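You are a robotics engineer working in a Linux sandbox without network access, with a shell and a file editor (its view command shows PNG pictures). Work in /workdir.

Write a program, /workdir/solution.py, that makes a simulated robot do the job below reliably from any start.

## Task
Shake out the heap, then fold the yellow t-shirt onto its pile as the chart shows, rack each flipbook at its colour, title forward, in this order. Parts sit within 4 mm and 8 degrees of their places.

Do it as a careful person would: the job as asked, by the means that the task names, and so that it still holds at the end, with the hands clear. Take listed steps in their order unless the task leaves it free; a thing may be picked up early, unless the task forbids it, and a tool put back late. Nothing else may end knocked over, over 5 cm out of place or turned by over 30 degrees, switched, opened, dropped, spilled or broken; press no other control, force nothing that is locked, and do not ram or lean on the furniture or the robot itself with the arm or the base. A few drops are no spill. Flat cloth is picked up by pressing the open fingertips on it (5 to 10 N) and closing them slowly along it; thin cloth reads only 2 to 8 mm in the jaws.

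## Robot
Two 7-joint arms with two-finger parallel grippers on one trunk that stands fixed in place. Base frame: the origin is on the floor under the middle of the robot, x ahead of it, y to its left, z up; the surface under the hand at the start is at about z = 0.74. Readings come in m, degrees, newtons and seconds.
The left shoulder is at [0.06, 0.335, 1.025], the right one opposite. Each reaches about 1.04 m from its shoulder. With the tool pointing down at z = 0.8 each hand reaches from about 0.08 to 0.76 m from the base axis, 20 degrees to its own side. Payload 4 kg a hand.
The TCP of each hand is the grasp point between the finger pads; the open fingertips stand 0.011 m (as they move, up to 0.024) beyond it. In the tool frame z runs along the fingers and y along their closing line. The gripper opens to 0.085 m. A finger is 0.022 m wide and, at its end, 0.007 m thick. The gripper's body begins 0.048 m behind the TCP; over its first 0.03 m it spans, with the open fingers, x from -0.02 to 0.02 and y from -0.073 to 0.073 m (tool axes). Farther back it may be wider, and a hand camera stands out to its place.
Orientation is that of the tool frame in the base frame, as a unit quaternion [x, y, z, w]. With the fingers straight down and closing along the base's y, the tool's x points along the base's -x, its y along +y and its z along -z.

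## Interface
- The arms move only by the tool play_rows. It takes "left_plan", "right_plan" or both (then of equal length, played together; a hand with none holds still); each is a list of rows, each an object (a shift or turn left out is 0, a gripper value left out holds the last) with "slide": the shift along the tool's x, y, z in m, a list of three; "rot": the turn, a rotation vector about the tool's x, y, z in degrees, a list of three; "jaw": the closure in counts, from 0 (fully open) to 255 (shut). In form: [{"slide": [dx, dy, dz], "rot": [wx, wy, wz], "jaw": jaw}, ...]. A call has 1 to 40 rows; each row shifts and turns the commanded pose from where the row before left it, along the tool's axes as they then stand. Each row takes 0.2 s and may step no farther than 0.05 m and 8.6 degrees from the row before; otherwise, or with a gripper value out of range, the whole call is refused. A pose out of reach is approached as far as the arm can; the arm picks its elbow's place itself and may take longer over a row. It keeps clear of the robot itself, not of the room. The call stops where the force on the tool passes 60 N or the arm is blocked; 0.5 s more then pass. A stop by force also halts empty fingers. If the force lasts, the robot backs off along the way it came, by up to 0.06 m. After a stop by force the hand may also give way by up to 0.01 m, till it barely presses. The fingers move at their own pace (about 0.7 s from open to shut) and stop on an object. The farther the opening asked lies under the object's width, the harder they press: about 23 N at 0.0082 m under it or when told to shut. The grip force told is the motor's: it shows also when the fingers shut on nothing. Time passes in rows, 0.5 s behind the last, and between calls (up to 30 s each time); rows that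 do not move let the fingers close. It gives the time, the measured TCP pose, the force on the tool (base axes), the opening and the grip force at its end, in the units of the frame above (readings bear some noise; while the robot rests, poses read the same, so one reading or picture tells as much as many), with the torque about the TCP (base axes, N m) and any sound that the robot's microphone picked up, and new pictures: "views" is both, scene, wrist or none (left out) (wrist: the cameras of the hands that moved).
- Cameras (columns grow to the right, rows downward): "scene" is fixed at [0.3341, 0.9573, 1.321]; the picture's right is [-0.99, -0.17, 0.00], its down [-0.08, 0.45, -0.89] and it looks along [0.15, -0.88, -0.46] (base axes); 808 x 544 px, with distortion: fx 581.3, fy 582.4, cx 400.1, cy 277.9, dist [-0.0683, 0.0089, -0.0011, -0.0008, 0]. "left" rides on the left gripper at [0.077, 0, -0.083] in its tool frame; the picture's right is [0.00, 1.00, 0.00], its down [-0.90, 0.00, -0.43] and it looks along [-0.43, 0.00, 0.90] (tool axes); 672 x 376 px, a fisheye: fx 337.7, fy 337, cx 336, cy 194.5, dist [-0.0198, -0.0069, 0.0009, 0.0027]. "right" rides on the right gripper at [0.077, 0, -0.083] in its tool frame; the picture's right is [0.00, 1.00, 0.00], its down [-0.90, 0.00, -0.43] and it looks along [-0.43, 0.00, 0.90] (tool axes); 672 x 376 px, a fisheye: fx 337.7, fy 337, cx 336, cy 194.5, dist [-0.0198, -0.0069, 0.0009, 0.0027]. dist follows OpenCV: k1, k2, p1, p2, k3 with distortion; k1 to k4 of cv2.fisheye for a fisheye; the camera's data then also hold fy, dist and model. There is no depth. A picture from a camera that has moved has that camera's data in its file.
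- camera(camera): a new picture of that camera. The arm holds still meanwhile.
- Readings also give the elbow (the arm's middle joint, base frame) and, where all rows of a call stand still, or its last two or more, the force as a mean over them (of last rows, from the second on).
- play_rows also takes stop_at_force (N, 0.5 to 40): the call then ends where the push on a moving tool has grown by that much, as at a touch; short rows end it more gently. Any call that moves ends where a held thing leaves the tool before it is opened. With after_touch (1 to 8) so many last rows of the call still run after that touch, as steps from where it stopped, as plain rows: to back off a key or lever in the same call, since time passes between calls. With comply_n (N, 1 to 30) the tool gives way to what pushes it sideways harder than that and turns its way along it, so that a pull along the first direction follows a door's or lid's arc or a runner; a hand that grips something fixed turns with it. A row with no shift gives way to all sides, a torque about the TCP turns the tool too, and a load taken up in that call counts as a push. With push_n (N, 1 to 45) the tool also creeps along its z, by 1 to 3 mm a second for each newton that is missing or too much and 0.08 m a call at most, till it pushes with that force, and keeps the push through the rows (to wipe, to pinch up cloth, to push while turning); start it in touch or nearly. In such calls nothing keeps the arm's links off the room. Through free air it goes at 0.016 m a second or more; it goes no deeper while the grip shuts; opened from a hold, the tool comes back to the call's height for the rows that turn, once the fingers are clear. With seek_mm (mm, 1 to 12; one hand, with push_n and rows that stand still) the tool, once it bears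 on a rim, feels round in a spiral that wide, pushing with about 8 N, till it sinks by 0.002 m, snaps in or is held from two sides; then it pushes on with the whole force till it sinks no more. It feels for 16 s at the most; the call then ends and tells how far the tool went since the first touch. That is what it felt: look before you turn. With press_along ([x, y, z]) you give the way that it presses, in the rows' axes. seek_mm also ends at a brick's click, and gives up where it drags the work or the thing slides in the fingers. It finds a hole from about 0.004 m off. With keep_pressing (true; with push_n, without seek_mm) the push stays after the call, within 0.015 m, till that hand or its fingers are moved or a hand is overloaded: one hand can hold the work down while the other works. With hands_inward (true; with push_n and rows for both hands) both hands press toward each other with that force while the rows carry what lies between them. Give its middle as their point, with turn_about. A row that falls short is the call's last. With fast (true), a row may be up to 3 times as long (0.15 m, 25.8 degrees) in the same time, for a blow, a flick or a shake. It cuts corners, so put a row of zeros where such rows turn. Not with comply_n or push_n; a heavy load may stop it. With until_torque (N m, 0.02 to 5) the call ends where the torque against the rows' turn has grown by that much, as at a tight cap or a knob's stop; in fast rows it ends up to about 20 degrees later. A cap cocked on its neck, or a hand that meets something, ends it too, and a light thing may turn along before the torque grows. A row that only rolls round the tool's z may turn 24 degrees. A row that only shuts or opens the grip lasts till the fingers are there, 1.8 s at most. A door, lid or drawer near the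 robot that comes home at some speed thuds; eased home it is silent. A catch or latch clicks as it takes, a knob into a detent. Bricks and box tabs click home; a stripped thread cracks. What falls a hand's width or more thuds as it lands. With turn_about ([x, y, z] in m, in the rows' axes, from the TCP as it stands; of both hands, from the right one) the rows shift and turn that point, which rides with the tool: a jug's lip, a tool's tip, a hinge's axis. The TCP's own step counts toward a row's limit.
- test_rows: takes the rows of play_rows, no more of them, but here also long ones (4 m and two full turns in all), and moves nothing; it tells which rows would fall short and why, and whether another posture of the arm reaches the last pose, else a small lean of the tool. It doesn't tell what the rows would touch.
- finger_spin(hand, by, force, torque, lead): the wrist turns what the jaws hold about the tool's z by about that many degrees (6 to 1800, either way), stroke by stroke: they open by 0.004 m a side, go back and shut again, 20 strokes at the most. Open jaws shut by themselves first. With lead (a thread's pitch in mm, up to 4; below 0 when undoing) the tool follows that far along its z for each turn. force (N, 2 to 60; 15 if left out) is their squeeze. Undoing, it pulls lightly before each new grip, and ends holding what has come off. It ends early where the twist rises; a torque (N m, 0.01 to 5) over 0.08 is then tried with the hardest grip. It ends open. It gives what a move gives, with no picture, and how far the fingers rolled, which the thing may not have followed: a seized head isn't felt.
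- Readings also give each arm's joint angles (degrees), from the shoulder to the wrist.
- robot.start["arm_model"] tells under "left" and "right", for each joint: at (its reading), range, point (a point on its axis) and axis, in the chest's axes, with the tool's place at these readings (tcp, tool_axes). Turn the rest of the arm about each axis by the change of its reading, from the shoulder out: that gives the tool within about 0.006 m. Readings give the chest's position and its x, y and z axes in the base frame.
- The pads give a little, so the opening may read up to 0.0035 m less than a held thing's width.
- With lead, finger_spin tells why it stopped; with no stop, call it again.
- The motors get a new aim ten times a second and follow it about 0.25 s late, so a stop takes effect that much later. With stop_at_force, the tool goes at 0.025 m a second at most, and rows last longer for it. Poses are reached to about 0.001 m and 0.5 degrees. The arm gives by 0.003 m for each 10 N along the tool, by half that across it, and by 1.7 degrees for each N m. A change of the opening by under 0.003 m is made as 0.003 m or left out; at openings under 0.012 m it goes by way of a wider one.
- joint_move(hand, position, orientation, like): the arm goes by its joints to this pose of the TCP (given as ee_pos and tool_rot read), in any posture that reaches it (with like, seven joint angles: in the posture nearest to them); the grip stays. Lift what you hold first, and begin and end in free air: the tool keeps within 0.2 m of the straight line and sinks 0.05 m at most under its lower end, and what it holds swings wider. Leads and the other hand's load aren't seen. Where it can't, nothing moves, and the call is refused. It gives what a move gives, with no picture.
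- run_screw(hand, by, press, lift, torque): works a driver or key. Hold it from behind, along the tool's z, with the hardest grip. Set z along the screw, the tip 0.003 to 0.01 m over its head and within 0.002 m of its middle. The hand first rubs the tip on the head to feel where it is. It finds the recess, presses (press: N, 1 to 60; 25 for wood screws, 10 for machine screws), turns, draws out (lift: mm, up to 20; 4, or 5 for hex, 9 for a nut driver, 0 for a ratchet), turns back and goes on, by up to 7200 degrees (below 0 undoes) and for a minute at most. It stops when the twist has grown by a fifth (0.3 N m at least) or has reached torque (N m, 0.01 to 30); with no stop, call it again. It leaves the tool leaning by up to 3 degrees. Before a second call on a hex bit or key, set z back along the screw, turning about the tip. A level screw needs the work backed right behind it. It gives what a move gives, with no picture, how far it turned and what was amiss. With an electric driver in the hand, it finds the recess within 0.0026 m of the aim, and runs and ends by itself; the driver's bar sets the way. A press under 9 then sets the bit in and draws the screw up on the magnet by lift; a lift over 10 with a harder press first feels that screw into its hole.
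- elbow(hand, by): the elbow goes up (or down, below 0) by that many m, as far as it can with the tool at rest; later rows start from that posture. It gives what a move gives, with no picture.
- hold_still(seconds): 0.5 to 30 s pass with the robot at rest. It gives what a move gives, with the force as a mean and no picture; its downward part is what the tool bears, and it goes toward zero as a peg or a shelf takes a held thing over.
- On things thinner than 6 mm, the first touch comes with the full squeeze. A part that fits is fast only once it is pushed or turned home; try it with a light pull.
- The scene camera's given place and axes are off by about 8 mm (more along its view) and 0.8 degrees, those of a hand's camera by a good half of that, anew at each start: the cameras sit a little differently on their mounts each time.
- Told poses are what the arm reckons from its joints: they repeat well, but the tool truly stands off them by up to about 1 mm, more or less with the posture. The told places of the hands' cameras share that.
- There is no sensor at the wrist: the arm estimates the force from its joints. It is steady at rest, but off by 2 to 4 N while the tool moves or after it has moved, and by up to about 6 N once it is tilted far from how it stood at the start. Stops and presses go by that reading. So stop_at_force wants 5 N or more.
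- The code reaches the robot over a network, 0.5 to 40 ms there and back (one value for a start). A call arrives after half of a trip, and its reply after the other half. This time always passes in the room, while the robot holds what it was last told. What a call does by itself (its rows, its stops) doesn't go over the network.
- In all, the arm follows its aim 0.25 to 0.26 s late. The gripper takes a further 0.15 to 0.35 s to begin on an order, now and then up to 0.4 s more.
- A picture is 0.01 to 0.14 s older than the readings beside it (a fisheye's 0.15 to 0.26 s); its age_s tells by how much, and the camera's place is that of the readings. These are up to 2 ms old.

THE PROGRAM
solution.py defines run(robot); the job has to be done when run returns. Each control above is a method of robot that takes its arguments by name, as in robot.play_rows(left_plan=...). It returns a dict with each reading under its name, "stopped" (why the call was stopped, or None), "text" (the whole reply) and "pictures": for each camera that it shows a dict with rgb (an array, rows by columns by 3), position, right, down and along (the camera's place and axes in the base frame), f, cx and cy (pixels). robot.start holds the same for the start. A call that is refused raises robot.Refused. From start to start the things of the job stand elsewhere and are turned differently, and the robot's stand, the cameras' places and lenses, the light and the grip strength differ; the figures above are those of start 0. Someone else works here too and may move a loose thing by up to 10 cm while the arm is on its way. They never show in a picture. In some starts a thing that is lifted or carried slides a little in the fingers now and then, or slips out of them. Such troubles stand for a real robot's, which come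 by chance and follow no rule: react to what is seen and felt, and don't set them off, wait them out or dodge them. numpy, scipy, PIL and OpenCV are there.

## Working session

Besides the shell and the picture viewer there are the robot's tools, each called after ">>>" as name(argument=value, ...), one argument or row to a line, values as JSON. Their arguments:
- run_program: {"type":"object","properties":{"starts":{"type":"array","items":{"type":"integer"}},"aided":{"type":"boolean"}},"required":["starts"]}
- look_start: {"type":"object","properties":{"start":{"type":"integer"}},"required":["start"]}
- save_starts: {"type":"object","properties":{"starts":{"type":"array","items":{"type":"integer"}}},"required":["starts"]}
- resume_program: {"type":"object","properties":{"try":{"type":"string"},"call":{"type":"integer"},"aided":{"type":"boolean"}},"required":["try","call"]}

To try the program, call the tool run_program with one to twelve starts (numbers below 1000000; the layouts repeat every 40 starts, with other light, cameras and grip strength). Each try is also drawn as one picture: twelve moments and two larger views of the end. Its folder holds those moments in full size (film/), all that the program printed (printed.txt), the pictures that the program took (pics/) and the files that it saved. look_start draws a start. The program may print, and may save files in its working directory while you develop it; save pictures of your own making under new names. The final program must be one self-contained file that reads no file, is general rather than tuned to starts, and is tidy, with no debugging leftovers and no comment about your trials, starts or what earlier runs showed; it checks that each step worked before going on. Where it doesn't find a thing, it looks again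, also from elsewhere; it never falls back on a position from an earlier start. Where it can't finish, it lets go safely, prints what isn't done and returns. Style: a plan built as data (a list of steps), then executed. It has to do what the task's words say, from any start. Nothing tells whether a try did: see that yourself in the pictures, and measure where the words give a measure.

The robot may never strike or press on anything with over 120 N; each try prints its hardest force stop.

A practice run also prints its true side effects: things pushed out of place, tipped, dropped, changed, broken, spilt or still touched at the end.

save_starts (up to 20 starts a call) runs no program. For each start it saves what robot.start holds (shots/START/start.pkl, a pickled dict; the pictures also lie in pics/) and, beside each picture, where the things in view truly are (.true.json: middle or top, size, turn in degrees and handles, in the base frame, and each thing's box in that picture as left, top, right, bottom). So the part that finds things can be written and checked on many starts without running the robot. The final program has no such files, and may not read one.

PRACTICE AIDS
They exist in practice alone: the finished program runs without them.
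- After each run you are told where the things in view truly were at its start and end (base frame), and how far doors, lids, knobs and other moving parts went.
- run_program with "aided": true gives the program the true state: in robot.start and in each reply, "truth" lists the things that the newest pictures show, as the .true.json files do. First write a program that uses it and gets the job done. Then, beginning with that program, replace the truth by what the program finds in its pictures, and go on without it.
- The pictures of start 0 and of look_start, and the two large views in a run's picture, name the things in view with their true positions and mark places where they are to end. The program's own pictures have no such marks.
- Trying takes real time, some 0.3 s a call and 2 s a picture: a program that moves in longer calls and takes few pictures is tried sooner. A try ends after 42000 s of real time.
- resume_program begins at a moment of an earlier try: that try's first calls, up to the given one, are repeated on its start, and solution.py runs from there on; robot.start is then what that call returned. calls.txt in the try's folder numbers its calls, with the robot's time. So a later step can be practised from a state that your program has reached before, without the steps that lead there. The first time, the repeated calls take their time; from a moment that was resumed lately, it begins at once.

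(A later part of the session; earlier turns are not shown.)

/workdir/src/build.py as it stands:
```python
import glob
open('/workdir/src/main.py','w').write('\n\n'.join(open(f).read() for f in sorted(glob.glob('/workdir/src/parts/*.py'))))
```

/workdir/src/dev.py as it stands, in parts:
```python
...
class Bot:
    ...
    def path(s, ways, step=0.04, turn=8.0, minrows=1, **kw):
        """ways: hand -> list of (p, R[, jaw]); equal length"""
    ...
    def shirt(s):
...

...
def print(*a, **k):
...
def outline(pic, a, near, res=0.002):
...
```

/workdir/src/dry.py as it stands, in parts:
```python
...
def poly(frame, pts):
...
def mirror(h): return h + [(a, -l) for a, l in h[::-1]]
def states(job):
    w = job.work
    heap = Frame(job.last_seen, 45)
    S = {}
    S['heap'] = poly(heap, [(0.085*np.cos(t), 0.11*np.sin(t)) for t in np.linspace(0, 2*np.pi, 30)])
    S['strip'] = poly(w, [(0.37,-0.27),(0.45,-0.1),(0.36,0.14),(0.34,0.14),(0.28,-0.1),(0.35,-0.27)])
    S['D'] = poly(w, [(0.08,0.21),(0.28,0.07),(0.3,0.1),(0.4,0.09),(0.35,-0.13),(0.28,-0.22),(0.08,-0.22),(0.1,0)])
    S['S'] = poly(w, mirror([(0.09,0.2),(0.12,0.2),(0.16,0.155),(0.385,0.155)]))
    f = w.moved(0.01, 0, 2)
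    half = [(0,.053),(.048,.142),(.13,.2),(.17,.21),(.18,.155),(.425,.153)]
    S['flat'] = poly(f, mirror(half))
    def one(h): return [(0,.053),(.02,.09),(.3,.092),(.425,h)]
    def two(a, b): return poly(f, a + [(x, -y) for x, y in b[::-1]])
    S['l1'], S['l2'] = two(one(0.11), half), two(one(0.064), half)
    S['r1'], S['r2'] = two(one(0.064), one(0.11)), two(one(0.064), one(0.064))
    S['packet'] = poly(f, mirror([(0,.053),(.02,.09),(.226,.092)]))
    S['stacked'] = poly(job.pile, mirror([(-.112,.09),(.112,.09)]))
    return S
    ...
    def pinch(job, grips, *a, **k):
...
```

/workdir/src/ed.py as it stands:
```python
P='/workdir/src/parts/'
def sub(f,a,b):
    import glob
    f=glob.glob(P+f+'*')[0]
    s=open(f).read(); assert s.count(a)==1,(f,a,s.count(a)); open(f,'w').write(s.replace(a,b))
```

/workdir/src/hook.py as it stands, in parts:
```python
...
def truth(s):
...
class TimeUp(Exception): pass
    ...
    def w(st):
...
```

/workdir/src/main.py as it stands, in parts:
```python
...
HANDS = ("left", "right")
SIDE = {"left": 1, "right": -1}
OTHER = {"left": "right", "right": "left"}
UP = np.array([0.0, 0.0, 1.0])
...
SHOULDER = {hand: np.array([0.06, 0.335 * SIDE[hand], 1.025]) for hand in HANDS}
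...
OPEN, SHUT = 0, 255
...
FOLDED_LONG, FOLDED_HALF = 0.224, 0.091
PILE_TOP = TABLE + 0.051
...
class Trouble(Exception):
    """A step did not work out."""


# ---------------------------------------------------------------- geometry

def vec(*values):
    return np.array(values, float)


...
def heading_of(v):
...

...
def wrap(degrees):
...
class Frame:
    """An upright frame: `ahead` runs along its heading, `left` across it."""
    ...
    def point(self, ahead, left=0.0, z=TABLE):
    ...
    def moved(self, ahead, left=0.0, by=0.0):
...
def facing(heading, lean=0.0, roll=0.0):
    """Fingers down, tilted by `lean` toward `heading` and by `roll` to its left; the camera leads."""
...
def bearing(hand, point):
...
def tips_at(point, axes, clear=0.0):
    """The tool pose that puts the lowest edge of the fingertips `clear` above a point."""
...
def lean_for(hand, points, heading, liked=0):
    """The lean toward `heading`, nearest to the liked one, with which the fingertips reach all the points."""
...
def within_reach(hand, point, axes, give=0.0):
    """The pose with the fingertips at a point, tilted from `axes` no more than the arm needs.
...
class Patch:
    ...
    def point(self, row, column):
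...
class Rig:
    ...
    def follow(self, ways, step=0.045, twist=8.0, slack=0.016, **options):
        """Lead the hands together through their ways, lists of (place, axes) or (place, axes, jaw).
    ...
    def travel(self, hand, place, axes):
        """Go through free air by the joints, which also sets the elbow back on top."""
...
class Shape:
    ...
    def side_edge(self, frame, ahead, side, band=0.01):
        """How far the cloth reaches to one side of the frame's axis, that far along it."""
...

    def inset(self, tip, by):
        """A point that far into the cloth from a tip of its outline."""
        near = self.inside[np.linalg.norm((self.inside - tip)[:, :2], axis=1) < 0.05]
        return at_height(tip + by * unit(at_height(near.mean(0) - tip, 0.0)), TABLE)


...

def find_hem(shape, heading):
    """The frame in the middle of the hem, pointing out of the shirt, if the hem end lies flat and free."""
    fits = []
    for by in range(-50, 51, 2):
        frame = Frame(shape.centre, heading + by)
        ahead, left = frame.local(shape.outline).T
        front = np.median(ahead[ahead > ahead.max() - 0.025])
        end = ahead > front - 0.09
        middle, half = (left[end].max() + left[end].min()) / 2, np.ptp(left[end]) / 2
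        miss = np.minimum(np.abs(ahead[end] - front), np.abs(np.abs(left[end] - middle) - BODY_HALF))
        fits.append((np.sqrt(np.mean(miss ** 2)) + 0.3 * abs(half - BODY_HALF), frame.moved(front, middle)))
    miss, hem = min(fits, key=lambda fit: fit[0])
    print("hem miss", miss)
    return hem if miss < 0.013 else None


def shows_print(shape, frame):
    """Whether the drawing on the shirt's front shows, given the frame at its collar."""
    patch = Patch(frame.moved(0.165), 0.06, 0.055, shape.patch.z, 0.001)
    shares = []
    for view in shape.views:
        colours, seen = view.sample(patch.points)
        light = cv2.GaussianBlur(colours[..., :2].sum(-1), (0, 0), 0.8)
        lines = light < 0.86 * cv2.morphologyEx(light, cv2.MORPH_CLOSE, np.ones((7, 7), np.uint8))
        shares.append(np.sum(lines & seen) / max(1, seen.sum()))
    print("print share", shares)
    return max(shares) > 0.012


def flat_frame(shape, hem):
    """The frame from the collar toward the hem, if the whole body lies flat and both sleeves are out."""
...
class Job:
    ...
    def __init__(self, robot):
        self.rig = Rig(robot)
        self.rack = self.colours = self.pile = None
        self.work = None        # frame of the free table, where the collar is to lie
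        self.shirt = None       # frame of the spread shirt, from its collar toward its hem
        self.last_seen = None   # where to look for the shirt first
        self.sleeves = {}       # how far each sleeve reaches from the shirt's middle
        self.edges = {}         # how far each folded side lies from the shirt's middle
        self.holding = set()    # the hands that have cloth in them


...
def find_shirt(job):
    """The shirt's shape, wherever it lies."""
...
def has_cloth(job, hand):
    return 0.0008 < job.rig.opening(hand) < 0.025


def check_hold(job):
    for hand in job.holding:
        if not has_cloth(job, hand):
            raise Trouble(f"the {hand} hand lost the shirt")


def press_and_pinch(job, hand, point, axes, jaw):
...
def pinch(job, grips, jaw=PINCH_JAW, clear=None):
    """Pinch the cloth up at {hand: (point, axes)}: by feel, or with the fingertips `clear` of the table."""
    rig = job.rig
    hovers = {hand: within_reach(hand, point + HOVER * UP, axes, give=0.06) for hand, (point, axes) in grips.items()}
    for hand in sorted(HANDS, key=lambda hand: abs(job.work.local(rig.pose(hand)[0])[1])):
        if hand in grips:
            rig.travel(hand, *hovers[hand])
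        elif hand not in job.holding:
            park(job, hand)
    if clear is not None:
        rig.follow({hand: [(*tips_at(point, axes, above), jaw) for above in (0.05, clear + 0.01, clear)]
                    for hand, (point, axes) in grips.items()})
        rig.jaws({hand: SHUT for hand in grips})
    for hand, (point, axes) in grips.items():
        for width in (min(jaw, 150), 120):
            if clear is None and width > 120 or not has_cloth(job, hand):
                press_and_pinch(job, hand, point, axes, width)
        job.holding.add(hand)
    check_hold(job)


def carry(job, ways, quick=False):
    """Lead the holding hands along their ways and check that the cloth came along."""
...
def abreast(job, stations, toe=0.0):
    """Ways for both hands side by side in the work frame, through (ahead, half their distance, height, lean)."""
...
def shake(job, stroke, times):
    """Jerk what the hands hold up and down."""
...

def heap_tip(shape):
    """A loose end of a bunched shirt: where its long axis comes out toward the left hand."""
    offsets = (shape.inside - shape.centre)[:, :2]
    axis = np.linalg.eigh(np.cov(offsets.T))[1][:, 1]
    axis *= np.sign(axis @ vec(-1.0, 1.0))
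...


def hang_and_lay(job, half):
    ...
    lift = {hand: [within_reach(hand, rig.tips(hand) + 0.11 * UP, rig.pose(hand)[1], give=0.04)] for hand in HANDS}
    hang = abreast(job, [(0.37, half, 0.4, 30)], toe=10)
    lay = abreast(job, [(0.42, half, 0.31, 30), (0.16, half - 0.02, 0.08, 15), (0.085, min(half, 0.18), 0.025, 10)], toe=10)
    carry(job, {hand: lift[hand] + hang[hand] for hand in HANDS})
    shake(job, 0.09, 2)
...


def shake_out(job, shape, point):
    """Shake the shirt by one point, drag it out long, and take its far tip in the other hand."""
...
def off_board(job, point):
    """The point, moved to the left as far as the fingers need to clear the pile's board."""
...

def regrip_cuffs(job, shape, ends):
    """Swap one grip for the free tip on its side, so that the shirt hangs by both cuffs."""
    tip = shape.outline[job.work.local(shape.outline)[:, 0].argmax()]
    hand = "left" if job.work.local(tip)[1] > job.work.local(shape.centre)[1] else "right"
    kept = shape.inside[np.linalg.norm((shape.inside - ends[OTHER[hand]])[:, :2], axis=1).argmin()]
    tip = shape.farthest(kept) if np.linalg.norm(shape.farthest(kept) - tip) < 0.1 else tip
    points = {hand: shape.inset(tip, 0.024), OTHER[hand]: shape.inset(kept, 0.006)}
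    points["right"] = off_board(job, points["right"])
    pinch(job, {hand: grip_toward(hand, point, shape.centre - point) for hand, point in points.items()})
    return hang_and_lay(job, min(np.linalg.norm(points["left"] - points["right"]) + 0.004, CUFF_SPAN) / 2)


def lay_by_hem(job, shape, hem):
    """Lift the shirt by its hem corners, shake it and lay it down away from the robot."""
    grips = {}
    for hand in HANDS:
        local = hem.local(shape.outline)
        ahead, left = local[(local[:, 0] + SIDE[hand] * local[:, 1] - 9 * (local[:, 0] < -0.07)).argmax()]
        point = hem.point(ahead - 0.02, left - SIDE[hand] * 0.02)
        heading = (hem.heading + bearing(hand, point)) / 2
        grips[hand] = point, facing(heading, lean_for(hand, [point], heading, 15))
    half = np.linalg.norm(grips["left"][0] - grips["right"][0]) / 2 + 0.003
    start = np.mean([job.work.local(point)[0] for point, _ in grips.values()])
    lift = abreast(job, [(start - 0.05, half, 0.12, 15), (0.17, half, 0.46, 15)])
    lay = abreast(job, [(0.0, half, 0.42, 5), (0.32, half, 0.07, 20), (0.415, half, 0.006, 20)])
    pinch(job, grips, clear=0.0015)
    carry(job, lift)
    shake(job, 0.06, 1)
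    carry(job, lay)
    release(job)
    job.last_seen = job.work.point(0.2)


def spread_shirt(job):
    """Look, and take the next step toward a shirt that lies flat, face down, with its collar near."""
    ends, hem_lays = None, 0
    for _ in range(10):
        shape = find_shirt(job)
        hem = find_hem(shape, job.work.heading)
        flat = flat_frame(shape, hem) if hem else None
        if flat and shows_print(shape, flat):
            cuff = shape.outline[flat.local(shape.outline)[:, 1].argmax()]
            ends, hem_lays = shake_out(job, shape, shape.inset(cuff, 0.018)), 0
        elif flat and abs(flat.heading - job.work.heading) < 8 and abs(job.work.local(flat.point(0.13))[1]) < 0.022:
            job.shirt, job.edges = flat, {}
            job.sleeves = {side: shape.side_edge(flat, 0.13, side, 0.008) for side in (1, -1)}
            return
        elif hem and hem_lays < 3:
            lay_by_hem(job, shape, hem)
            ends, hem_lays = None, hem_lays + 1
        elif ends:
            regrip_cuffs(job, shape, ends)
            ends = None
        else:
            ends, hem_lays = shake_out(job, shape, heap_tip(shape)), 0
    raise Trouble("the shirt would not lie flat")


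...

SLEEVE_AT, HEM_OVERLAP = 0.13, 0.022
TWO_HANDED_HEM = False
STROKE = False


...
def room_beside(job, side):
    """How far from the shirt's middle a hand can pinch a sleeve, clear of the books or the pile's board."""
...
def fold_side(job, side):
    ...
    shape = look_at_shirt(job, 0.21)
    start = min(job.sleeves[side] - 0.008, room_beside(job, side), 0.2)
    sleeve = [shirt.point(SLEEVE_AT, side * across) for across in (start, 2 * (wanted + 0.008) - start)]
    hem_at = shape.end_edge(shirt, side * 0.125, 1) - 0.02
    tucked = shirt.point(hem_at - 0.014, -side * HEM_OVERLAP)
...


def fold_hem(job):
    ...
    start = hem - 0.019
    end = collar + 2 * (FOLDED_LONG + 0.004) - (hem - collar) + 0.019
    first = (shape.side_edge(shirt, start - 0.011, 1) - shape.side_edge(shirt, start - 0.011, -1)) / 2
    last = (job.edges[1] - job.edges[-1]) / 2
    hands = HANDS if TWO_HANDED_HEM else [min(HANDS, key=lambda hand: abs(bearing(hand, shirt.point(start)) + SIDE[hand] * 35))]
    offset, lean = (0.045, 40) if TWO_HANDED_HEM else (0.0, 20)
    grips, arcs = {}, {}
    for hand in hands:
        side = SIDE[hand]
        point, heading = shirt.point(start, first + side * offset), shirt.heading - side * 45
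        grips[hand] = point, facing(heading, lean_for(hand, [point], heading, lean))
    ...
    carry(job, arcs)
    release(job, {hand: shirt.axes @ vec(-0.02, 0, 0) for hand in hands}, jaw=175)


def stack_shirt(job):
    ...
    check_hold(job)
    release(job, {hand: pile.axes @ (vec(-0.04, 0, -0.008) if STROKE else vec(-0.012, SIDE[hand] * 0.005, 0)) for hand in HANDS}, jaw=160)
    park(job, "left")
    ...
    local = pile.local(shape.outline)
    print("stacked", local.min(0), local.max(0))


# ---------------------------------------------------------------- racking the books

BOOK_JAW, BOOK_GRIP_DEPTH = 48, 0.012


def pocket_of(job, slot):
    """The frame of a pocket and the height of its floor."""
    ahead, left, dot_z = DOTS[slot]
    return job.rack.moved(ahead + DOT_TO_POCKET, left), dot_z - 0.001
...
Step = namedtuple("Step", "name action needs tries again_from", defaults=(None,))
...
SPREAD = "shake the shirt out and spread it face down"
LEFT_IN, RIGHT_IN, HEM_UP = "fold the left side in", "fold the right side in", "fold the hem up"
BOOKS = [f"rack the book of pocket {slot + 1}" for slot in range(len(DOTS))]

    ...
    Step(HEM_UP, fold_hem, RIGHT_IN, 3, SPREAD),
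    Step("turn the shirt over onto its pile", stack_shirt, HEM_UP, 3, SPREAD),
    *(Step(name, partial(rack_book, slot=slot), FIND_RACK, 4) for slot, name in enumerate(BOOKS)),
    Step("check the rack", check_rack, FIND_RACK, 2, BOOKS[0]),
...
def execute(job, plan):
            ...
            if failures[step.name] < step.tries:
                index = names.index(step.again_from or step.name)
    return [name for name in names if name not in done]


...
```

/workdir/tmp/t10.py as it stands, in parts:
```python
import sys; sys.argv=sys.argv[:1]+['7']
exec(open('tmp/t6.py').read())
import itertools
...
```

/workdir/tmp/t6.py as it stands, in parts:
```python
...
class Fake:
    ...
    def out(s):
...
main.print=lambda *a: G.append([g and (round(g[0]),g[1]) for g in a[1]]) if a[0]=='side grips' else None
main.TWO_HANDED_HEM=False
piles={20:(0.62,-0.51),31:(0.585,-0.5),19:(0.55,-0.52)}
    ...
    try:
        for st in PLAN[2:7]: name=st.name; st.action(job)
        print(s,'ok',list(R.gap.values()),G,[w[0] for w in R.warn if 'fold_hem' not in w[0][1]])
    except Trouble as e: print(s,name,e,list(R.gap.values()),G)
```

```bash
cd /workdir; cat > tmp/t13.py <<'E'
import sys; sys.path.insert(0,'/workdir/src')
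from hook import *
R=[]
piles={20:(0.62,-0.51),31:(0.585,-0.5),19:(0.55,-0.52)}
for s in range(40):
    T={t['name']:t for t in truth(s)}; k=vec(*T['sales rack board']['centre'])
    pile=Frame(vec(*T['shirt pile board']['centre']),T['shirt pile board']['yaw']+90) if 'shirt pile board' in T else Frame(vec(*piles.get(s,k[:2]+vec(0,-0.72))))
    d=[np.linalg.norm(pile.point(a,0.065,PILE_TOP+z)-SHOULDER['left']) for a,z in ((0.137,0.21),(-0.095,0.014))]
    R.append((round(d[0],3),round(d[1],3),s,'shirt pile board' in T,k[:2].round(3).tolist(),pile.origin[:2].round(3).tolist(),pile.heading,round(k[1]-pile.origin[1],3)))
for r in sorted(R,reverse=True): print(*r)
E
python3 tmp/t13.py; grep -h "^pile" runs/02[34]_start{31,19}/log.txt; grep TRUTH runs/024_start7/log.txt | sed -n '60p;70p' 
```

```text
1.149 1.035 18 True [0.495, 0.005] [0.489, -0.697] -11.0 0.702
1.046 0.934 20 False [0.595, 0.205] [0.62, -0.51] 0.0 0.715
1.016 0.909 31 False [0.595, 0.255] [0.585, -0.5] 0.0 0.755
1.009 0.91 19 False [0.545, 0.205] [0.55, -0.52] 0.0 0.725
0.985 0.911 34 False [0.445, 0.155] [0.445, -0.565] 0.0 0.72
0.96 0.843 15 False [0.595, 0.305] [0.595, -0.415] 0.0 0.72
0.943 0.865 4 False [0.445, 0.205] [0.445, -0.515] 0.0 0.72
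0.94 0.886 29 True [0.495, 0.205] [0.477, -0.515] 8.0 0.72
0.94 0.87 33 True [0.445, 0.155] [0.446, -0.517] 2.0 0.672
0.923 0.857 2 True [0.395, 0.205] [0.365, -0.534] -2.0 0.739
0.921 0.837 10 True [0.495, 0.305] [0.502, -0.456] 3.0 0.761
0.916 0.85 25 False [0.395, 0.205] [0.395, -0.515] 0.0 0.72
0.916 0.85 9 False [0.395, 0.205] [0.395, -0.515] 0.0 0.72
0.916 0.773 1 True [0.595, 0.355] [0.575, -0.346] -8.0 0.701
0.908 0.829 3 True [0.495, 0.305] [0.466, -0.464] 2.0 0.769
0.905 0.798 26 True [0.545, 0.355] [0.563, -0.377] 2.0 0.732
0.902 0.82 30 False [0.445, 0.255] [0.445, -0.465] 0.0 0.72
0.902 0.82 11 False [0.445, 0.255] [0.445, -0.465] 0.0 0.72
0.902 0.82 8 False [0.445, 0.255] [0.445, -0.465] 0.0 0.72
0.893 0.796 38 False [0.495, 0.305] [0.495, -0.415] 0.0 0.72
0.893 0.796 36 False [0.495, 0.305] [0.495, -0.415] 0.0 0.72
0.893 0.796 23 False [0.495, 0.305] [0.495, -0.415] 0.0 0.72
0.893 0.796 16 False [0.495, 0.305] [0.495, -0.415] 0.0 0.72
0.893 0.796 13 False [0.495, 0.305] [0.495, -0.415] 0.0 0.72
0.889 0.791 17 True [0.495, 0.305] [0.511, -0.4] 1.0 0.705
0.885 0.785 5 True [0.545, 0.355] [0.529, -0.382] 2.0 0.737
0.867 0.746 14 True [0.545, 0.355] [0.528, -0.34] -3.0 0.695
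0.856 0.791 21 True [0.395, 0.205] [0.375, -0.457] 0.0 0.662
0.856 0.722 28 True [0.545, 0.355] [0.556, -0.292] -4.0 0.647
0.854 0.737 35 False [0.545, 0.405] [0.545, -0.315] 0.0 0.72
0.848 0.779 7 True [0.445, 0.255] [0.423, -0.424] 3.0 0.679
0.844 0.791 27 True [0.495, 0.305] [0.478, -0.403] 11.0 0.708
0.829 0.706 0 True [0.495, 0.405] [0.516, -0.298] -3.0 0.703
0.791 0.747 32 True [0.445, 0.355] [0.444, -0.366] 12.0 0.721
0.79 0.729 6 True [0.445, 0.355] [0.442, -0.353] 8.0 0.708
0.778 0.711 22 True [0.495, 0.355] [0.488, -0.305] 11.0 0.66
0.757 0.688 12 True [0.445, 0.355] [0.416, -0.321] 5.0 0.676
0.671 0.607 39 True [0.395, 0.405] [0.37, -0.247] 5.0 0.652
0.562 0.455 24 True [0.395, 0.605] [0.361, -0.073] -2.0 0.678
0.527 0.405 37 True [0.395, 0.705] [0.376, 0.01] -2.0 0.695
pile [ 0.5822 -0.4978  0.    ] -1.0 0.22000000000000008 0.18300000000000008
pile [ 0.5828 -0.4986  0.    ] -1.0 0.2200000000000001 0.18200000000000005
pile [ 0.5343 -0.508   0.    ] -5.5 0.21878222429909255 0.1818098127522134
       TRUTH {'centre': [0.48, -0.485, 0.803], 'corners': [[0.361, -0.484, 0.801], [0.514, -0.6, 0.742], [0.572, -0.499, 0.756], [0.48, -0.365, 0.794]], 'top_z': 0.852, 'own_corners': [[0.51, -0.381, 0.799], [0.547, -0.424, 0.776], [0.518, -0.587, 0.741], [0.508, -0.543, 0.758]], 'lies_open': 0.22, 'neck': [0.51, -0.389, 0.806]}
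```

```bash
cd /workdir; rm -rf tmp/parts_024; cp -r src/parts tmp/parts_024; sed -n '/^def fold_hem/,/^def stack/p' tmp/parts_023/66_fold.py; for s in 7 13 0 28 39 3 22 24 31 19; do echo == $s; grep -hE "^(edges|packet|stacked|hem miss|flat\?)" runs/024_start$s/log.txt | head -9 | cut -c1-150; done; grep -h "hem miss" runs/024_start{37,2}/log.txt
```

```text
def fold_hem(job):
    """Take the hem by its corners and lay it down below the collar, turning the hands over with it."""
    shape, shirt = look_at_shirt(job, 0.21), job.shirt
    collar, hem = shape.end_edge(shirt, 0.0, -1, 0.07), shape.end_edge(shirt, 0.0, 1, 0.07)
    start = hem - 0.013
    end = collar + 2 * (FOLDED_LONG + 0.011) - (hem - collar) + 0.013
    middle = (job.edges[1] - job.edges[-1]) / 2
    grips, arcs = {}, {}
    for hand, side in SIDE.items():
        across = side * (shape.side_edge(shirt, start - 0.011, side) - 0.014)
        point, heading = shirt.point(start, across), shirt.heading - side * 45
        grips[hand] = point, facing(heading, lean_for(hand, [point], heading, 28))
        arcs[hand] = []
        for share in vec(25, 50, 75, 100, 125, 150, 165, 180) / 180:
            ahead = (start + end) / 2 + (start - end) / 2 * np.cos(np.pi * share)
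            height = 0.4 * (start - end) * np.sin(np.pi * share) + 0.03 * share
            axes = tilted(facing(heading - side * 75 * share), heading - side * 40 * min(1, 1.5 * share), 28)
            arcs[hand].append((ahead, across, height, axes))
    drift = middle - np.mean([arc[0][1] for arc in arcs.values()])
    ways = {hand: [within_reach(hand, shirt.point(ahead, across + drift * (i + 1) / len(arc), TABLE + height), axes)
                   for i, (ahead, across, height, axes) in enumerate(arc)] for hand, arc in arcs.items()}
    pinch(job, grips, jaw=160, clear=0.003)
    carry(job, ways)
    release(job, {hand: shirt.axes @ vec(-0.02, SIDE[hand] * 0.012, 0) for hand in HANDS}, jaw=185)


def stack_shirt(job):
== 7
hem miss 0.035006354618090874
hem miss 0.006089153357081359
flat? 0.2962626221752264 [-0.007  0.002] [0.162 0.162] [0.16 0.16 0.   0.  ] [ 0.3789 -0.0911  0.    ] -2.245632638057155
hem miss 0.002726734925758014
flat? 0.4359371321347898 [0.024 0.022] [0.203 0.201] [0.157 0.157 0.158 0.156] [ 0.2945 -0.0943  0.    ] 1.0571420143318786
edges 1 0.191 0.091 [0.08  0.08  0.074 0.056 0.042]
edges -1 0.187 0.1 [0.097 0.091 0.082 0.07  0.051]
packet [ 0.4137 -0.099   0.    ] 2.0571420143318786 0.21058258383466788 0.17153018827812952 0.8958710414422213
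stacked [-0.115 -0.098] [0.106 0.085]
== 13
hem miss 0.03551935336971617
hem miss 0.0055692001060147316
flat? 0.2921553209953091 [-0.019  0.004] [0.161 0.161] [0.159 0.158 0.    0.   ] [ 0.437  -0.0648  0.    ] -7.554560177785733
hem miss 0.004237911247918538
flat? 0.43068998423785265 [0.025 0.029] [0.21  0.202] [0.159 0.157 0.158 0.158] [ 0.3415 -0.0619  0.    ] -0.6885536872485094
edges 1 0.198 0.091 [0.072 0.075 0.072 0.059 0.046]
edges -1 0.194 0.1 [0.098 0.095 0.076 0.063 0.046]
packet [ 0.4653 -0.0758  0.    ] 1.8114463127514906 0.21766224170702586 0.1673470567290824 0.8726940766120262
stacked [-0.136 -0.106] [0.109 0.087]
== 0
hem miss 0.03564747980335672
hem miss 0.006986543894864215
flat? 0.29287721046137716 [-0.011  0.001] [0.161 0.161] [0.161 0.16  0.    0.   ] [0.4332 0.0422 0.    ] -1.5341982072398002
hem miss 0.005593846439826302
flat? 0.4354320921239229 [0.025 0.027] [0.191 0.191] [0.16  0.158 0.16  0.161] [0.3436 0.0495 0.    ] 1.7730902975498128
edges 1 0.18 0.091 [0.085 0.085 0.076 0.063 0.046]
edges -1 0.183 0.097 [0.096 0.092 0.089 0.083 0.072]
packet [0.4617 0.0489 0.    ] 2.773090297549813 0.20466629169511147 0.17395543357385906 0.9257695319766996
stacked [-0.11  -0.084] [0.103 0.099]
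== 28
hem miss 0.03409948771914938
hem miss 0.007520189630776105
flat? 0.2893270018405275 [-0.013  0.006] [0.161 0.162] [0.161 0.16  0.    0.   ] [0.4771 0.0131 0.    ] -2.6312030497804875
hem miss 0.004445936567978304
flat? 0.43769880853229765 [0.026 0.026] [0.196 0.202] [0.155 0.157 0.156 0.155] [0.383  0.0251 0.    ] -0.44335643459902174
edges 1 0.178 0.091 [0.079 0.079 0.076 0.059 0.044]
edges -1 0.172 0.1 [0.093 0.093 0.086 0.079 0.068]
packet [0.503  0.0182 0.    ] 0.05664356540097826 0.2161007333334416 0.1680236446988403 0.922059204696984
stacked [-0.12  -0.093] [0.112 0.086]
== 39
hem miss 0.03514328636272062
hem miss 0.006458829908925148
flat? 0.2910372131851096 [-0.018  0.012] [0.161 0.162] [0.16  0.159 0.    0.   ] [0.3305 0.068  0.    ] -5.725060725024217
hem miss 0.004883054774662586
flat? 0.43620063684187776 [0.026 0.026] [0.197 0.201] [0.157 0.156 0.156 0.157] [0.2384 0.0779 0.    ] -0.9196227670886876
edges 1 0.177 0.091 [0.086 0.087 0.084 0.078 0.069]
edges -1 0.176 0.096 [0.082 0.085 0.088 0.083 0.073]
packet [0.3682 0.0738 0.    ] -2.9196227670886876 0.23316503209995437 0.17198047901044336 0.8822979187459414
stacked [-0.134 -0.089] [0.105 0.089]
== 3
hem miss 0.03525992667556173
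hem miss 0.006495898228328247
flat? 0.29915396946567396 [-0.002  0.004] [0.161 0.161] [0.161 0.159 0.    0.   ] [ 0.4274 -0.0688  0.    ] -1.3978780572283793
hem miss 0.00521802272751757
flat? 0.4334830694014743 [0.025 0.026] [0.19  0.196] [0.161 0.159 0.162 0.158] [ 0.3407 -0.0642  0.    ] 0.8428342355049807
edges 1 0.173 0.091 [0.086 0.085 0.076 0.063 0.051]
edges -1 0.18 0.097 [0.086 0.089 0.086 0.077 0.069]
packet [ 0.4679 -0.0663  0.    ] 0.3428342355049807 0.22590021743085742 0.16812863064229686 0.8967808359803839
stacked [-0.122 -0.106] [0.109 0.086]
== 22
hem miss 0.035158298524054415
hem miss 0.006979295878252032
flat? 0.2947496233802754 [-0.007 -0.   ] [0.16 0.16] [0.16 0.16 0.   0.  ] [0.4302 0.0128 0.    ] -1.364646415763266
hem miss 0.0025283099717957054
flat? 0.4341445705310965 [0.029 0.025] [0.191 0.194] [0.157 0.158 0.156 0.156] [0.3478 0.0405 0.    ] -1.7729716276701248
edges 1 0.167 0.091 [0.083 0.079 0.076 0.055 0.042]
edges -1 0.186 0.1 [0.09  0.089 0.08  0.061 0.052]
packet [0.4691 0.0319 0.    ] -3.772971627670125 0.2137993936626853 0.17085914180605744 0.8897994223176796
stacked [-0.157 -0.089] [0.1   0.097]
== 24
hem miss 0.03550298588195037
hem miss 0.012556660513720123
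flat? 0.23351438108678568 [-0.006 -0.01 ] [0.161 0.149] [0. 0. 0. 0.] [0.3531 0.2455 0.    ] -3.840030906740841
hem miss 0.007279137903006802
flat? 0.42358202436716397 [0.029 0.019] [0.179 0.208] [0.153 0.156 0.147 0.149] [0.2599 0.2849 0.    ] -2.2281983948841964
edges 1 0.164 0.091 [0.087 0.095 0.08  0.052 0.027]
edges -1 0.196 0.095 [0.081 0.088 0.08  0.067 0.047]
packet [0.3915 0.2814 0.    ] -7.228198394884196 0.2418383021630502 0.17538527705147766 0.8477214131466393
stacked [-0.128 -0.108] [0.119 0.086]
== 31
hem miss 0.035231529615283384
hem miss 0.006826085732084954
flat? 0.29192689994386634 [-0.012  0.006] [0.162 0.162] [0.161 0.161 0.    0.   ] [ 0.5299 -0.1149  0.    ] -4.867989297295387
hem miss 0.0029976592235902814
flat? 0.4301440906659091 [0.03  0.027] [0.194 0.197] [0.157 0.159 0.158 0.158] [ 0.4542 -0.0885  0.    ] -3.1186275758551227
edges 1 0.179 0.091 [0.089 0.084 0.081 0.063 0.047]
edges -1 0.187 0.098 [0.086 0.081 0.07  0.063 0.046]
packet [ 0.5873 -0.0745  0.    ] -3.1186275758551227 0.2273426545491526 0.22642021530427747 0.6999129488883116
hem miss 0.03332199402123197
== 19
hem miss 0.035084726884701926
hem miss 0.0060919152825924736
flat? 0.29458792721099514 [-0.019  0.005] [0.16  0.159] [0.16  0.161 0.    0.   ] [ 0.4835 -0.1544  0.    ] -5.773689072795195
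hem miss 0.004028907968565181
flat? 0.43412597821619353 [0.024 0.024] [0.211 0.201] [0.156 0.158 0.157 0.157] [ 0.388  -0.1472  0.    ] -0.7865096231377928
edges 1 0.199 0.091 [0.076 0.075 0.072 0.051 0.039]
edges -1 0.187 0.1 [0.084 0.077 0.07  0.061 0.049]
hem miss 0.04220103889954874
hem miss 0.019923465018088834
hem miss 0.035159352247637776
hem miss 0.016483556187643335
hem miss 0.018849093118892088
hem miss 0.016324141981407365
hem miss 0.006755400488425138
hem miss 0.01177854978112679
hem miss 0.014895893477834777
hem miss 0.024358175223329247
hem miss 0.034757093966060665
hem miss 0.016538812656171964
hem miss 0.01916458951058098
hem miss 0.01645934042080192
hem miss 0.008031498781053047
hem miss 0.0068407834550105705
hem miss 0.01899961407946323
```

```bash
cd /workdir/src
python3 - <<'E'
from ed import sub
sub('00', '''    """A step did not work out."""
''', '''    """A step did not work out."""


class Missed(Trouble):
    """The fingers came up empty, and the work lies as it did."""
''')
sub('62', 'return 0.0008 < job', 'return 0.0004 < job')
sub('62', '''        job.holding.add(hand)
    check_hold(job)
''', '''        if not has_cloth(job, hand):
            raise Missed(f"the {hand} hand got no cloth")
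        job.holding.add(hand)
''')
sub('50', '''def find_hem(shape, heading):
    """The frame in the middle of the hem, pointing out of the shirt, if the hem end lies flat and free."""
    fits = []
    for by in range(-50, 51, 2):
        frame = Frame(shape.centre, heading + by)
''', '''def fit_hem(shape, headings):
    """How badly a flat, free hem end fits at best, and the frame in its middle that points out of the shirt."""
    fits = []
    for heading in headings:
        frame = Frame(shape.centre, heading)
''')
sub('50', '''    miss, hem = min(fits, key=lambda fit: fit[0])
    print("hem miss", miss)
    return hem if miss < 0.013 else None
''', '''    return min(fits, key=lambda fit: fit[0])
''')
sub('50', 'max(shares) > 0.012', 'max(shares) > 0.006')
sub('60', '''        self.sleeves = {}       # how far each sleeve reaches from the shirt's middle
''', '''        self.spread = None      # its shape as it lay spread
''')
sub('64', '''def heap_tip(''', '''NEAR, SHAKE = True, True


def heap_tip(''')
sub('64', '''    hang = abreast(job, [(0.37, half, 0.4, 30)], toe=10)
    lay = abreast(job, [(0.42, half, 0.31, 30), (0.16, half - 0.02, 0.08, 15), (0.085, min(half, 0.18), 0.025, 10)], toe=10)
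''', '''    hang = abreast(job, [(0.35, half, 0.4, 30)], toe=10)
    lay = abreast(job, [(0.42, half, 0.31, 30), (0.16, half - 0.02, 0.08, 15), (0.085, min(half, 0.18), 0.025, 10)], toe=10)
    if NEAR:
        lay = abreast(job, [(0.03, half, 0.35, 10)] * 4 + [(0.02, half, 0.31, 10), (0.28, half - 0.01, 0.08, 20),
                                                           (0.355, min(half, 0.2), 0.025, 20)], toe=10)
''')
sub('64', '''def regrip_cuffs(job, shape, ends):
    """Swap one grip for the free tip on its side, so that the shirt hangs by both cuffs."""
    tip = shape.outline[job.work.local(shape.outline)[:, 0].argmax()]
    hand = "left" if job.work.local(tip)[1] > job.work.local(shape.centre)[1] else "right"
    kept = shape.inside[np.linalg.norm((shape.inside - ends[OTHER[hand]])[:, :2], axis=1).argmin()]
    tip = shape.farthest(kept) if np.linalg.norm(shape.farthest(kept) - tip) < 0.1 else tip
    points = {hand: shape.inset(tip, 0.024), OTHER[hand]: shape.inset(kept, 0.006)}
    points["right"] = off_board(job, points["right"])
''', '''def regrip_cuffs(job, shape, ends):
    """Hang the shirt by both cuffs; if it hung aslant, one hand moves to the free tip on its side."""
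    points = {hand: shape.inset(shape.nearest(end), 0.006) for hand, end in ends.items()}
    if fit_hem(shape, job.work.heading + 180 * NEAR + np.arange(-12, 13, 2))[0] > 0.024:
        tip = shape.outline[((-1 if NEAR else 1) * job.work.local(shape.outline)[:, 0]).argmax()]
        hand = "left" if job.work.local(tip)[1] > job.work.local(shape.centre)[1] else "right"
        farthest = shape.farthest(points[OTHER[hand]])
        points[hand] = shape.inset(farthest if np.linalg.norm(farthest - tip) < 0.1 else tip, 0.024)
    points["right"] = off_board(job, points["right"])
''')
sub('50', '''    def inset(self, tip, by):''', '''    def nearest(self, point):
        return self.inside[np.linalg.norm((self.inside - point)[:, :2], axis=1).argmin()]

    def inset(self, tip, by):''')
sub('64', '''    grips = {}
    for hand in HANDS:
        local = hem.local(shape.outline)
        ahead, left = local[(local[:, 0] + SIDE[hand] * local[:, 1] - 9 * (local[:, 0] < -0.07)).argmax()]
        point = hem.point(ahead - 0.02, left - SIDE[hand] * 0.02)
        heading = (hem.heading + bearing(hand, point)) / 2
''', '''    end = 1 if abs(wrap(hem.heading - job.work.heading)) < 90 else -1
    local, grips = hem.local(shape.outline), {}
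    for hand in HANDS:
        side = end * SIDE[hand]
        ahead, left = local[(local[:, 0] + side * local[:, 1] - 9 * (local[:, 0] < -0.07)).argmax()]
        point = hem.point(ahead - 0.02, left - side * 0.02)
        heading = (heading_of(end * hem.axes[:, 0]) + bearing(hand, point)) / 2
''')
sub('64', '''    lift = abreast(job, [(start - 0.05, half, 0.12, 15), (0.17, half, 0.46, 15)])
    lay = abreast(job, [(0.0, half, 0.42, 5), (0.32, half, 0.07, 20), (0.415, half, 0.006, 20)])
    pinch(job, grips, clear=0.0015)
    carry(job, lift)
    shake(job, 0.06, 1)
    carry(job, lay)
''', '''    lift = abreast(job, [(start - end * 0.05, half, 0.12, 15), (0.17, half, 0.46, 15)])
    lay = abreast(job, [(0.0, half, 0.42, 5), (0.32, half, 0.07, 20), (0.415, half, 0.006, 20)])
    pinch(job, grips, clear=0.0015)
    if end > 0 and not NEAR:
        carry(job, abreast(job, [(start - 0.05, half, 0.12, 15), (0.28, half, 0.36, 20), (0.35, half, 0.46, 30)]))
        carry(job, abreast(job, [(0.36, half, 0.42, 30), (0.13, half, 0.15, 15)]))
        lift = abreast(job, [(0.14, half - 0.008, 0.3, 15), (0.12, half - 0.008, 0.45, 15)], toe=-15)
    carry(job, lift)
    if SHAKE:
        shake(job, 0.06, 1)
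    carry(job, lay)
''')
sub('64', '''    ends, hem_lays = None, 0
    for _ in range(10):
        shape = find_shirt(job)
        hem = find_hem(shape, job.work.heading)
        flat = flat_frame(shape, hem) if hem else None
        if flat and shows_print(shape, flat):
            cuff = shape.outline[flat.local(shape.outline)[:, 1].argmax()]
            ends, hem_lays = shake_out(job, shape, shape.inset(cuff, 0.018)), 0
        elif flat and abs(flat.heading - job.work.heading) < 8 and abs(job.work.local(flat.point(0.13))[1]) < 0.022:
            job.shirt, job.edges = flat, {}
            job.sleeves = {side: shape.side_edge(flat, 0.13, side, 0.008) for side in (1, -1)}
            return
        elif hem and hem_lays < 3:
            lay_by_hem(job, shape, hem)
            ends, hem_lays = None, hem_lays + 1
        elif ends:
            regrip_cuffs(job, shape, ends)
            ends = None
        else:
            ends, hem_lays = shake_out(job, shape, heap_tip(shape)), 0
''', '''    ends, hem_lays, regrips = None, 0, 0
    for _ in range(16):
        shape = find_shirt(job)
        miss, hem = fit_hem(shape, job.work.heading + np.r_[-50:51:2, 130:231:2])
        print("hem miss", miss, hem.heading)
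        flat = flat_frame(shape, hem) if miss < 0.013 and abs(hem.heading - job.work.heading) < 90 else None
        if flat and shows_print(shape, flat):
            cuff = shape.outline[flat.local(shape.outline)[:, 1].argmax()]
            ends, hem_lays, regrips = shake_out(job, shape, shape.inset(cuff, 0.018)), 0, 0
        elif flat and abs(flat.heading - job.work.heading) < 8 and abs(job.work.local(flat.point(0.13))[1]) < 0.022:
            job.shirt, job.spread, job.edges = flat, shape, {}
            return
        elif miss < 0.013 + 0.004 * regrips and hem_lays < 2:
            lay_by_hem(job, shape, hem)
            ends, hem_lays, regrips = None, hem_lays + 1, 0
        elif ends and regrips < 3:
            ends, regrips = regrip_cuffs(job, shape, ends), regrips + 1
        else:
            ends, hem_lays, regrips = shake_out(job, shape, heap_tip(shape)), 0, 0
''')
sub('66', '''SLEEVE_AT, HEM_OVERLAP = 0.13, 0.022
TWO_HANDED_HEM = False
STROKE = False
''', '''SLEEVE_AT, HEM_OVERLAP = 0.14, 0.008
''')
sub('66', '''    start = min(job.sleeves[side] - 0.008, room_beside(job, side), 0.2)
    sleeve = [shirt.point(SLEEVE_AT, side * across) for across in (start, 2 * (wanted + 0.008) - start)]
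''', '''    for at in SLEEVE_AT + np.arange(0.0, 0.031, 0.005):
        start = job.spread.side_edge(shirt, at, side, 0.004) - 0.008
        if start < room_beside(job, side):
            break
    start = min(start, room_beside(job, side))
    sleeve = [shirt.point(at, side * across) for across in (start, 2 * (wanted + 0.011) - start)]
''')
sub('66', '''    end = collar + 2 * (FOLDED_LONG + 0.004) - (hem - collar) + 0.019
    first = (shape.side_edge(shirt, start - 0.011, 1) - shape.side_edge(shirt, start - 0.011, -1)) / 2
    last = (job.edges[1] - job.edges[-1]) / 2
    hands = HANDS if TWO_HANDED_HEM else [min(HANDS, key=lambda hand: abs(bearing(hand, shirt.point(start)) + SIDE[hand] * 35))]
    offset, lean = (0.045, 40) if TWO_HANDED_HEM else (0.0, 20)
    grips, arcs = {}, {}
    for hand in hands:
        side = SIDE[hand]
''', '''    end = collar + 2 * (FOLDED_LONG + 0.008) - (hem - collar) + 0.019
    left, right = (shape.side_edge(shirt, start - 0.005, side) for side in (1, -1))
    first, last = (left - right) / 2, (job.edges[1] - job.edges[-1]) / 2
    offset, lean = max((left + right) / 2 - 0.016, 0.04), 40
    grips, arcs = {}, {}
    for hand, side in SIDE.items():
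''')
sub('66', 'for hand in hands}, jaw=175)', 'for hand in HANDS}, jaw=175)')
sub('66', '''(vec(-0.04, 0, -0.008) if STROKE else vec(-0.012, SIDE[hand] * 0.005, 0))''', '''vec(-0.012, SIDE[hand] * 0.005, 0)''')
sub('66', '''    print("stacked", local.min(0), local.max(0))
''', '''    print("stacked", local.min(0), local.max(0))


def pat_shirt(job):
    """Pat the stacked shirt flat with the open fingertips."""
    spots = [job.pile.point(ahead, 0.0, PILE_TOP + 0.016) for ahead in (-0.085, -0.055, -0.025, 0.01)]
    axes = facing(job.pile.heading, lean_for("right", spots, job.pile.heading))
    job.rig.travel("right", *within_reach("right", spots[0] + 0.13 * UP, axes))
    way = [(*tips_at(spot, axes, above), 60) for spot in spots for above in (0.04, 0.0, 0.0, 0.04)]
    job.rig.follow({"right": way + [(*within_reach("right", spots[-1] + 0.13 * UP, axes), OPEN)]})
''')
sub('90', '''    Step("turn the shirt over onto its pile", stack_shirt, HEM_UP, 3, SPREAD),
''', '''    Step(STACK, stack_shirt, HEM_UP, 3, SPREAD),
    Step("pat the shirt flat", pat_shirt, STACK, 1),
''')
sub('90', '''BOOKS = [''', '''STACK = "turn the shirt over onto its pile"
BOOKS = [''')
sub('90', '''index = names.index(step.again_from or step.name)''', '''index = names.index(step.name if isinstance(trouble, Missed) else step.again_from or step.name)''')
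E
python3 build.py; cd ..; python3 - <<'E'
s=open('src/dry.py').read()
s=s.replace("    f = w.moved(0.01, 0, 2)\n    half = [(0,.053),(.048,.142),(.13,.2),(.17,.21),(.18,.155),(.425,.153)]",
"""    if main.NEAR:
        S['D'] = poly(w, [(0.44-a,l) for a,l in [(0.08,0.21),(0.28,0.07),(0.3,0.1),(0.4,0.09),(0.35,-0.13),(0.28,-0.22),(0.08,-0.22),(0.1,0)]])
        S['S'] = poly(w, mirror([(0.35,0.2),(0.32,0.2),(0.28,0.155),(0.05,0.155)]))
    f = w.moved(0.01, 0, 2)
    half = [(0,.053),(.048,.142),(.13,.245),(.205,.188),(.19,.155),(.425,.153)]""")
open('src/dry.py','w').write(s)
s=open('tmp/t6.py').read()
s=s.replace("main.TWO_HANDED_HEM=False","main.NEAR=os.environ.get('NEAR','1')=='1'").replace("PLAN[2:7]","PLAN[2:8]").replace(" if 'fold_hem' not in w[0][1]","")
open('tmp/t6.py','w').write(s)
E
time python3 tmp/t6.py | cut -c1-260
```

```text
0 ok [0.117, 0.029, 0.025, 0.059, 0.575] [[(-18, 20), (22, 36)], [(22, 20), (-18, 20)]] [('left', 'carry<fold_hem'), ('right', 'carry<fold_hem'), ('left', 'release<fold_hem'), ('right', 'release<fold_hem')]
1 ok [0.12, 0.022, 0.025, 0.059, 0.576] [[(-18, 20), (30, 45)], [(22, 20), (-26, 42)]] [('left', 'carry<fold_hem'), ('right', 'carry<fold_hem'), ('left', 'release<fold_hem'), ('right', 'release<fold_hem')]
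2 ok [0.128, 0.032, 0.025, 0.059, 0.55] [[(-24, 20), (22, 15)], [(22, 13), (-18, 35)]] [('right', 'carry<fold_hem'), ('right', 'release<fold_hem')]
3 ok [0.117, 0.049, 0.025, 0.059, 0.576] [[(-18, 20), (22, 21)], [(22, 20), (-18, 33)]] [('left', 'carry<fold_hem'), ('right', 'carry<fold_hem'), ('left', 'release<fold_hem'), ('right', 'release<fold_hem')]
4 ok [0.123, 0.038, 0.025, 0.059, 0.569] [[(-18, 20), (22, 15)], [(22, 20), (-26, 38)]] [('right', 'carry<fold_hem'), ('right', 'release<fold_hem')]
5 ok [0.118, 0.026, 0.025, 0.059, 0.576] [[(-18, 20), (22, 35)], [(22, 20), (-18, 35)]] [('left', 'carry<fold_hem'), ('right', 'carry<fold_hem'), ('right', 'release<fold_hem'), ('left', 'release<fold_hem')]
6 ok [0.114, 0.067, 0.025, 0.059, 0.576] [[(-18, 20), (22, 21)], [(22, 20), (-18, 18)]] [('left', 'carry<fold_hem'), ('left', 'release<fold_hem'), ('right', 'release<fold_hem')]
7 ok [0.115, 0.044, 0.025, 0.059, 0.576] [[(-18, 20), (22, 15)], [(22, 20), (-18, 29)]] [('right', 'carry<fold_hem')]
8 ok [0.117, 0.043, 0.025, 0.059, 0.576] [[(-18, 20), (22, 15)], [(22, 20), (-18, 32)]] [('right', 'carry<fold_hem')]
9 ok [0.127, 0.03, 0.025, 0.059, 0.554] [[(-24, 20), (22, 15)], [(22, 15), (-18, 34)]] [('right', 'carry<fold_hem'), ('right', 'release<fold_hem')]
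10 ok [0.117, 0.049, 0.025, 0.059, 0.576] [[(-18, 20), (22, 21)], [(22, 20), (-18, 33)]] [('left', 'carry<fold_hem'), ('right', 'carry<fold_hem'), ('left', 'release<fold_hem'), ('right', 'release<fold_hem')]
11 ok [0.117, 0.043, 0.025, 0.059, 0.576] [[(-18, 20), (22, 15)], [(22, 20), (-18, 32)]] [('right', 'carry<fold_hem')]
12 ok [0.113, 0.065, 0.025, 0.059, 0.576] [[(-18, 20), (22, 23)], [(22, 20), (-18, 16)]] [('left', 'carry<fold_hem'), ('left', 'release<fold_hem'), ('right', 'release<fold_hem')]
13 ok [0.117, 0.04, 0.025, 0.059, 0.576] [[(-18, 20), (22, 22)], [(22, 20), (-18, 33)]] [('left', 'carry<fold_hem'), ('right', 'carry<fold_hem'), ('left', 'release<fold_hem'), ('right', 'release<fold_hem')]
14 ok [0.118, 0.029, 0.025, 0.059, 0.576] [[(-18, 20), (22, 37)], [(22, 20), (-18, 33)]] [('left', 'carry<fold_hem'), ('right', 'carry<fold_hem'), ('right', 'release<fold_hem'), ('left', 'release<fold_hem')]
15 ok [0.12, 0.018, 0.025, 0.059, 0.576] [[(-18, 20), (22, 39)], [(22, 20), (-34, 49)]] [('left', 'carry<fold_hem'), ('right', 'carry<fold_hem'), ('left', 'release<fold_hem'), ('right', 'release<fold_hem')]
16 ok [0.117, 0.04, 0.025, 0.059, 0.576] [[(-18, 20), (22, 22)], [(22, 20), (-18, 33)]] [('left', 'carry<fold_hem'), ('right', 'carry<fold_hem'), ('left', 'release<fold_hem'), ('right', 'release<fold_hem')]
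17 ok [0.117, 0.037, 0.025, 0.059, 0.576] [[(-18, 20), (22, 22)], [(22, 20), (-18, 32)]] [('left', 'carry<fold_hem'), ('right', 'carry<fold_hem'), ('left', 'release<fold_hem'), ('right', 'release<fold_hem')]
18 turn the shirt over onto its pile the left hand cannot reach [ 0.64 -0.66  1.04] [0.134, 0.06, 0.028] [[(-27, 20), (22, 15)], [(-64, 67), (12, 25)]]
19 ok [0.122, 0.031, 0.025, 0.059, 0.574] [[(-18, 20), (22, 20)], [(-51, 40), (12, 25)]] [('right', 'carry<fold_hem'), ('left', 'carry<fold_hem'), ('left', 'release<fold_hem'), ('right', 'release<fold_hem')]
20 turn the shirt over onto its pile the left hand cannot reach [ 0.76 -0.44  1.04] [0.123, 0.037, 0.025] [[(-18, 20), (22, 29)], [(-48, 40), (12, 25)]]
21 ok [0.122, 0.04, 0.025, 0.059, 0.558] [[(-21, 20), (22, 15)], [(22, 16), (-18, 29)]] [('right', 'carry<fold_hem'), ('right', 'release<fold_hem')]
22 ok [0.116, 0.05, 0.025, 0.059, 0.576] [[(-18, 20), (22, 31)], [(22, 20), (-18, 23)]] [('left', 'carry<fold_hem'), ('right', 'carry<fold_hem'), ('left', 'release<fold_hem'), ('right', 'release<fold_hem')]
23 ok [0.117, 0.04, 0.025, 0.059, 0.576] [[(-18, 20), (22, 22)], [(22, 20), (-18, 33)]] [('left', 'carry<fold_hem'), ('right', 'carry<fold_hem'), ('left', 'release<fold_hem'), ('right', 'release<fold_hem')]
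24 ok [0.14, 0.035, 0.025, 0.04, 0.37] [[(68, 40), (-8, 25)], [(32, 20), (-18, 15)]] [('left', 'carry<fold_hem'), ('left', 'release<fold_hem')]
25 ok [0.127, 0.03, 0.025, 0.059, 0.554] [[(-24, 20), (22, 15)], [(22, 15), (-18, 34)]] [('right', 'carry<fold_hem'), ('right', 'release<fold_hem')]
26 ok [0.118, 0.026, 0.025, 0.059, 0.576] [[(-18, 20), (22, 35)], [(22, 20), (-18, 35)]] [('left', 'carry<fold_hem'), ('right', 'carry<fold_hem'), ('right', 'release<fold_hem'), ('left', 'release<fold_hem')]
27 ok [0.117, 0.033, 0.025, 0.059, 0.576] [[(-18, 20), (22, 22)], [(22, 20), (-18, 32)]] [('left', 'carry<fold_hem'), ('right', 'carry<fold_hem'), ('left', 'release<fold_hem'), ('right', 'release<fold_hem')]
28 ok [0.118, 0.028, 0.025, 0.059, 0.575] [[(-18, 20), (22, 39)], [(22, 20), (-18, 31)]] [('left', 'carry<fold_hem'), ('right', 'carry<fold_hem'), ('right', 'release<fold_hem'), ('left', 'release<fold_hem')]
29 ok [0.121, 0.016, 0.025, 0.059, 0.574] [[(-18, 20), (22, 15)], [(22, 20), (-26, 47)]] [('right', 'carry<fold_hem'), ('right', 'release<fold_hem')]
30 ok [0.117, 0.043, 0.025, 0.059, 0.576] [[(-18, 20), (22, 15)], [(22, 20), (-18, 32)]] [('right', 'carry<fold_hem')]
31 ok [0.121, 0.032, 0.025, 0.059, 0.575] [[(-18, 20), (22, 33)], [(-46, 40), (12, 25)]] [('left', 'carry<fold_hem'), ('right', 'carry<fold_hem'), ('left', 'release<fold_hem'), ('right', 'release<fold_hem')]
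32 ok [0.102, 0.068, 0.025, 0.059, 0.576] [[(-18, 20), (22, 20)], [(22, 20), (-18, 18)]] [('left', 'carry<fold_hem'), ('left', 'release<fold_hem'), ('right', 'release<fold_hem')]
33 ok [0.127, 0.024, 0.025, 0.059, 0.55] [[(-19, 20), (22, 15)], [(22, 20), (-26, 44)]] [('right', 'carry<fold_hem'), ('right', 'release<fold_hem')]
34 ok [0.13, 0.04, 0.025, 0.059, 0.544] [[(-21, 20), (22, 15)], [(22, 20), (-34, 46)]] [('right', 'carry<fold_hem'), ('right', 'release<fold_hem')]
35 ok [0.119, 0.03, 0.025, 0.059, 0.576] [[(-18, 20), (30, 41)], [(22, 20), (-18, 29)]] [('left', 'carry<fold_hem'), ('right', 'carry<fold_hem'), ('right', 'release<fold_hem'), ('left', 'release<fold_hem')]
36 ok [0.117, 0.04, 0.025, 0.059, 0.576] [[(-18, 20), (22, 22)], [(22, 20), (-18, 33)]] [('left', 'carry<fold_hem'), ('right', 'carry<fold_hem'), ('left', 'release<fold_hem'), ('right', 'release<fold_hem')]
37 ok [0.119, 0.043, 0.025, 0.05, 0.307] [[(71, 52), (-8, 25)], [(38, 20), (-18, 15)]] [('left', 'carry<fold_hem')]
38 ok [0.117, 0.04, 0.025, 0.059, 0.576] [[(-18, 20), (22, 22)], [(22, 20), (-18, 33)]] [('left', 'carry<fold_hem'), ('right', 'carry<fold_hem'), ('left', 'release<fold_hem'), ('right', 'release<fold_hem')]
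39 ok [0.113, 0.058, 0.025, 0.059, 0.542] [[(-18, 15), (22, 23)], [(22, 20), (-18, 15)]] [('left', 'carry<fold_hem'), ('left', 'release<fold_hem')]
real	0m37.438s
user	0m36.580s
sys	0m0.829s
```

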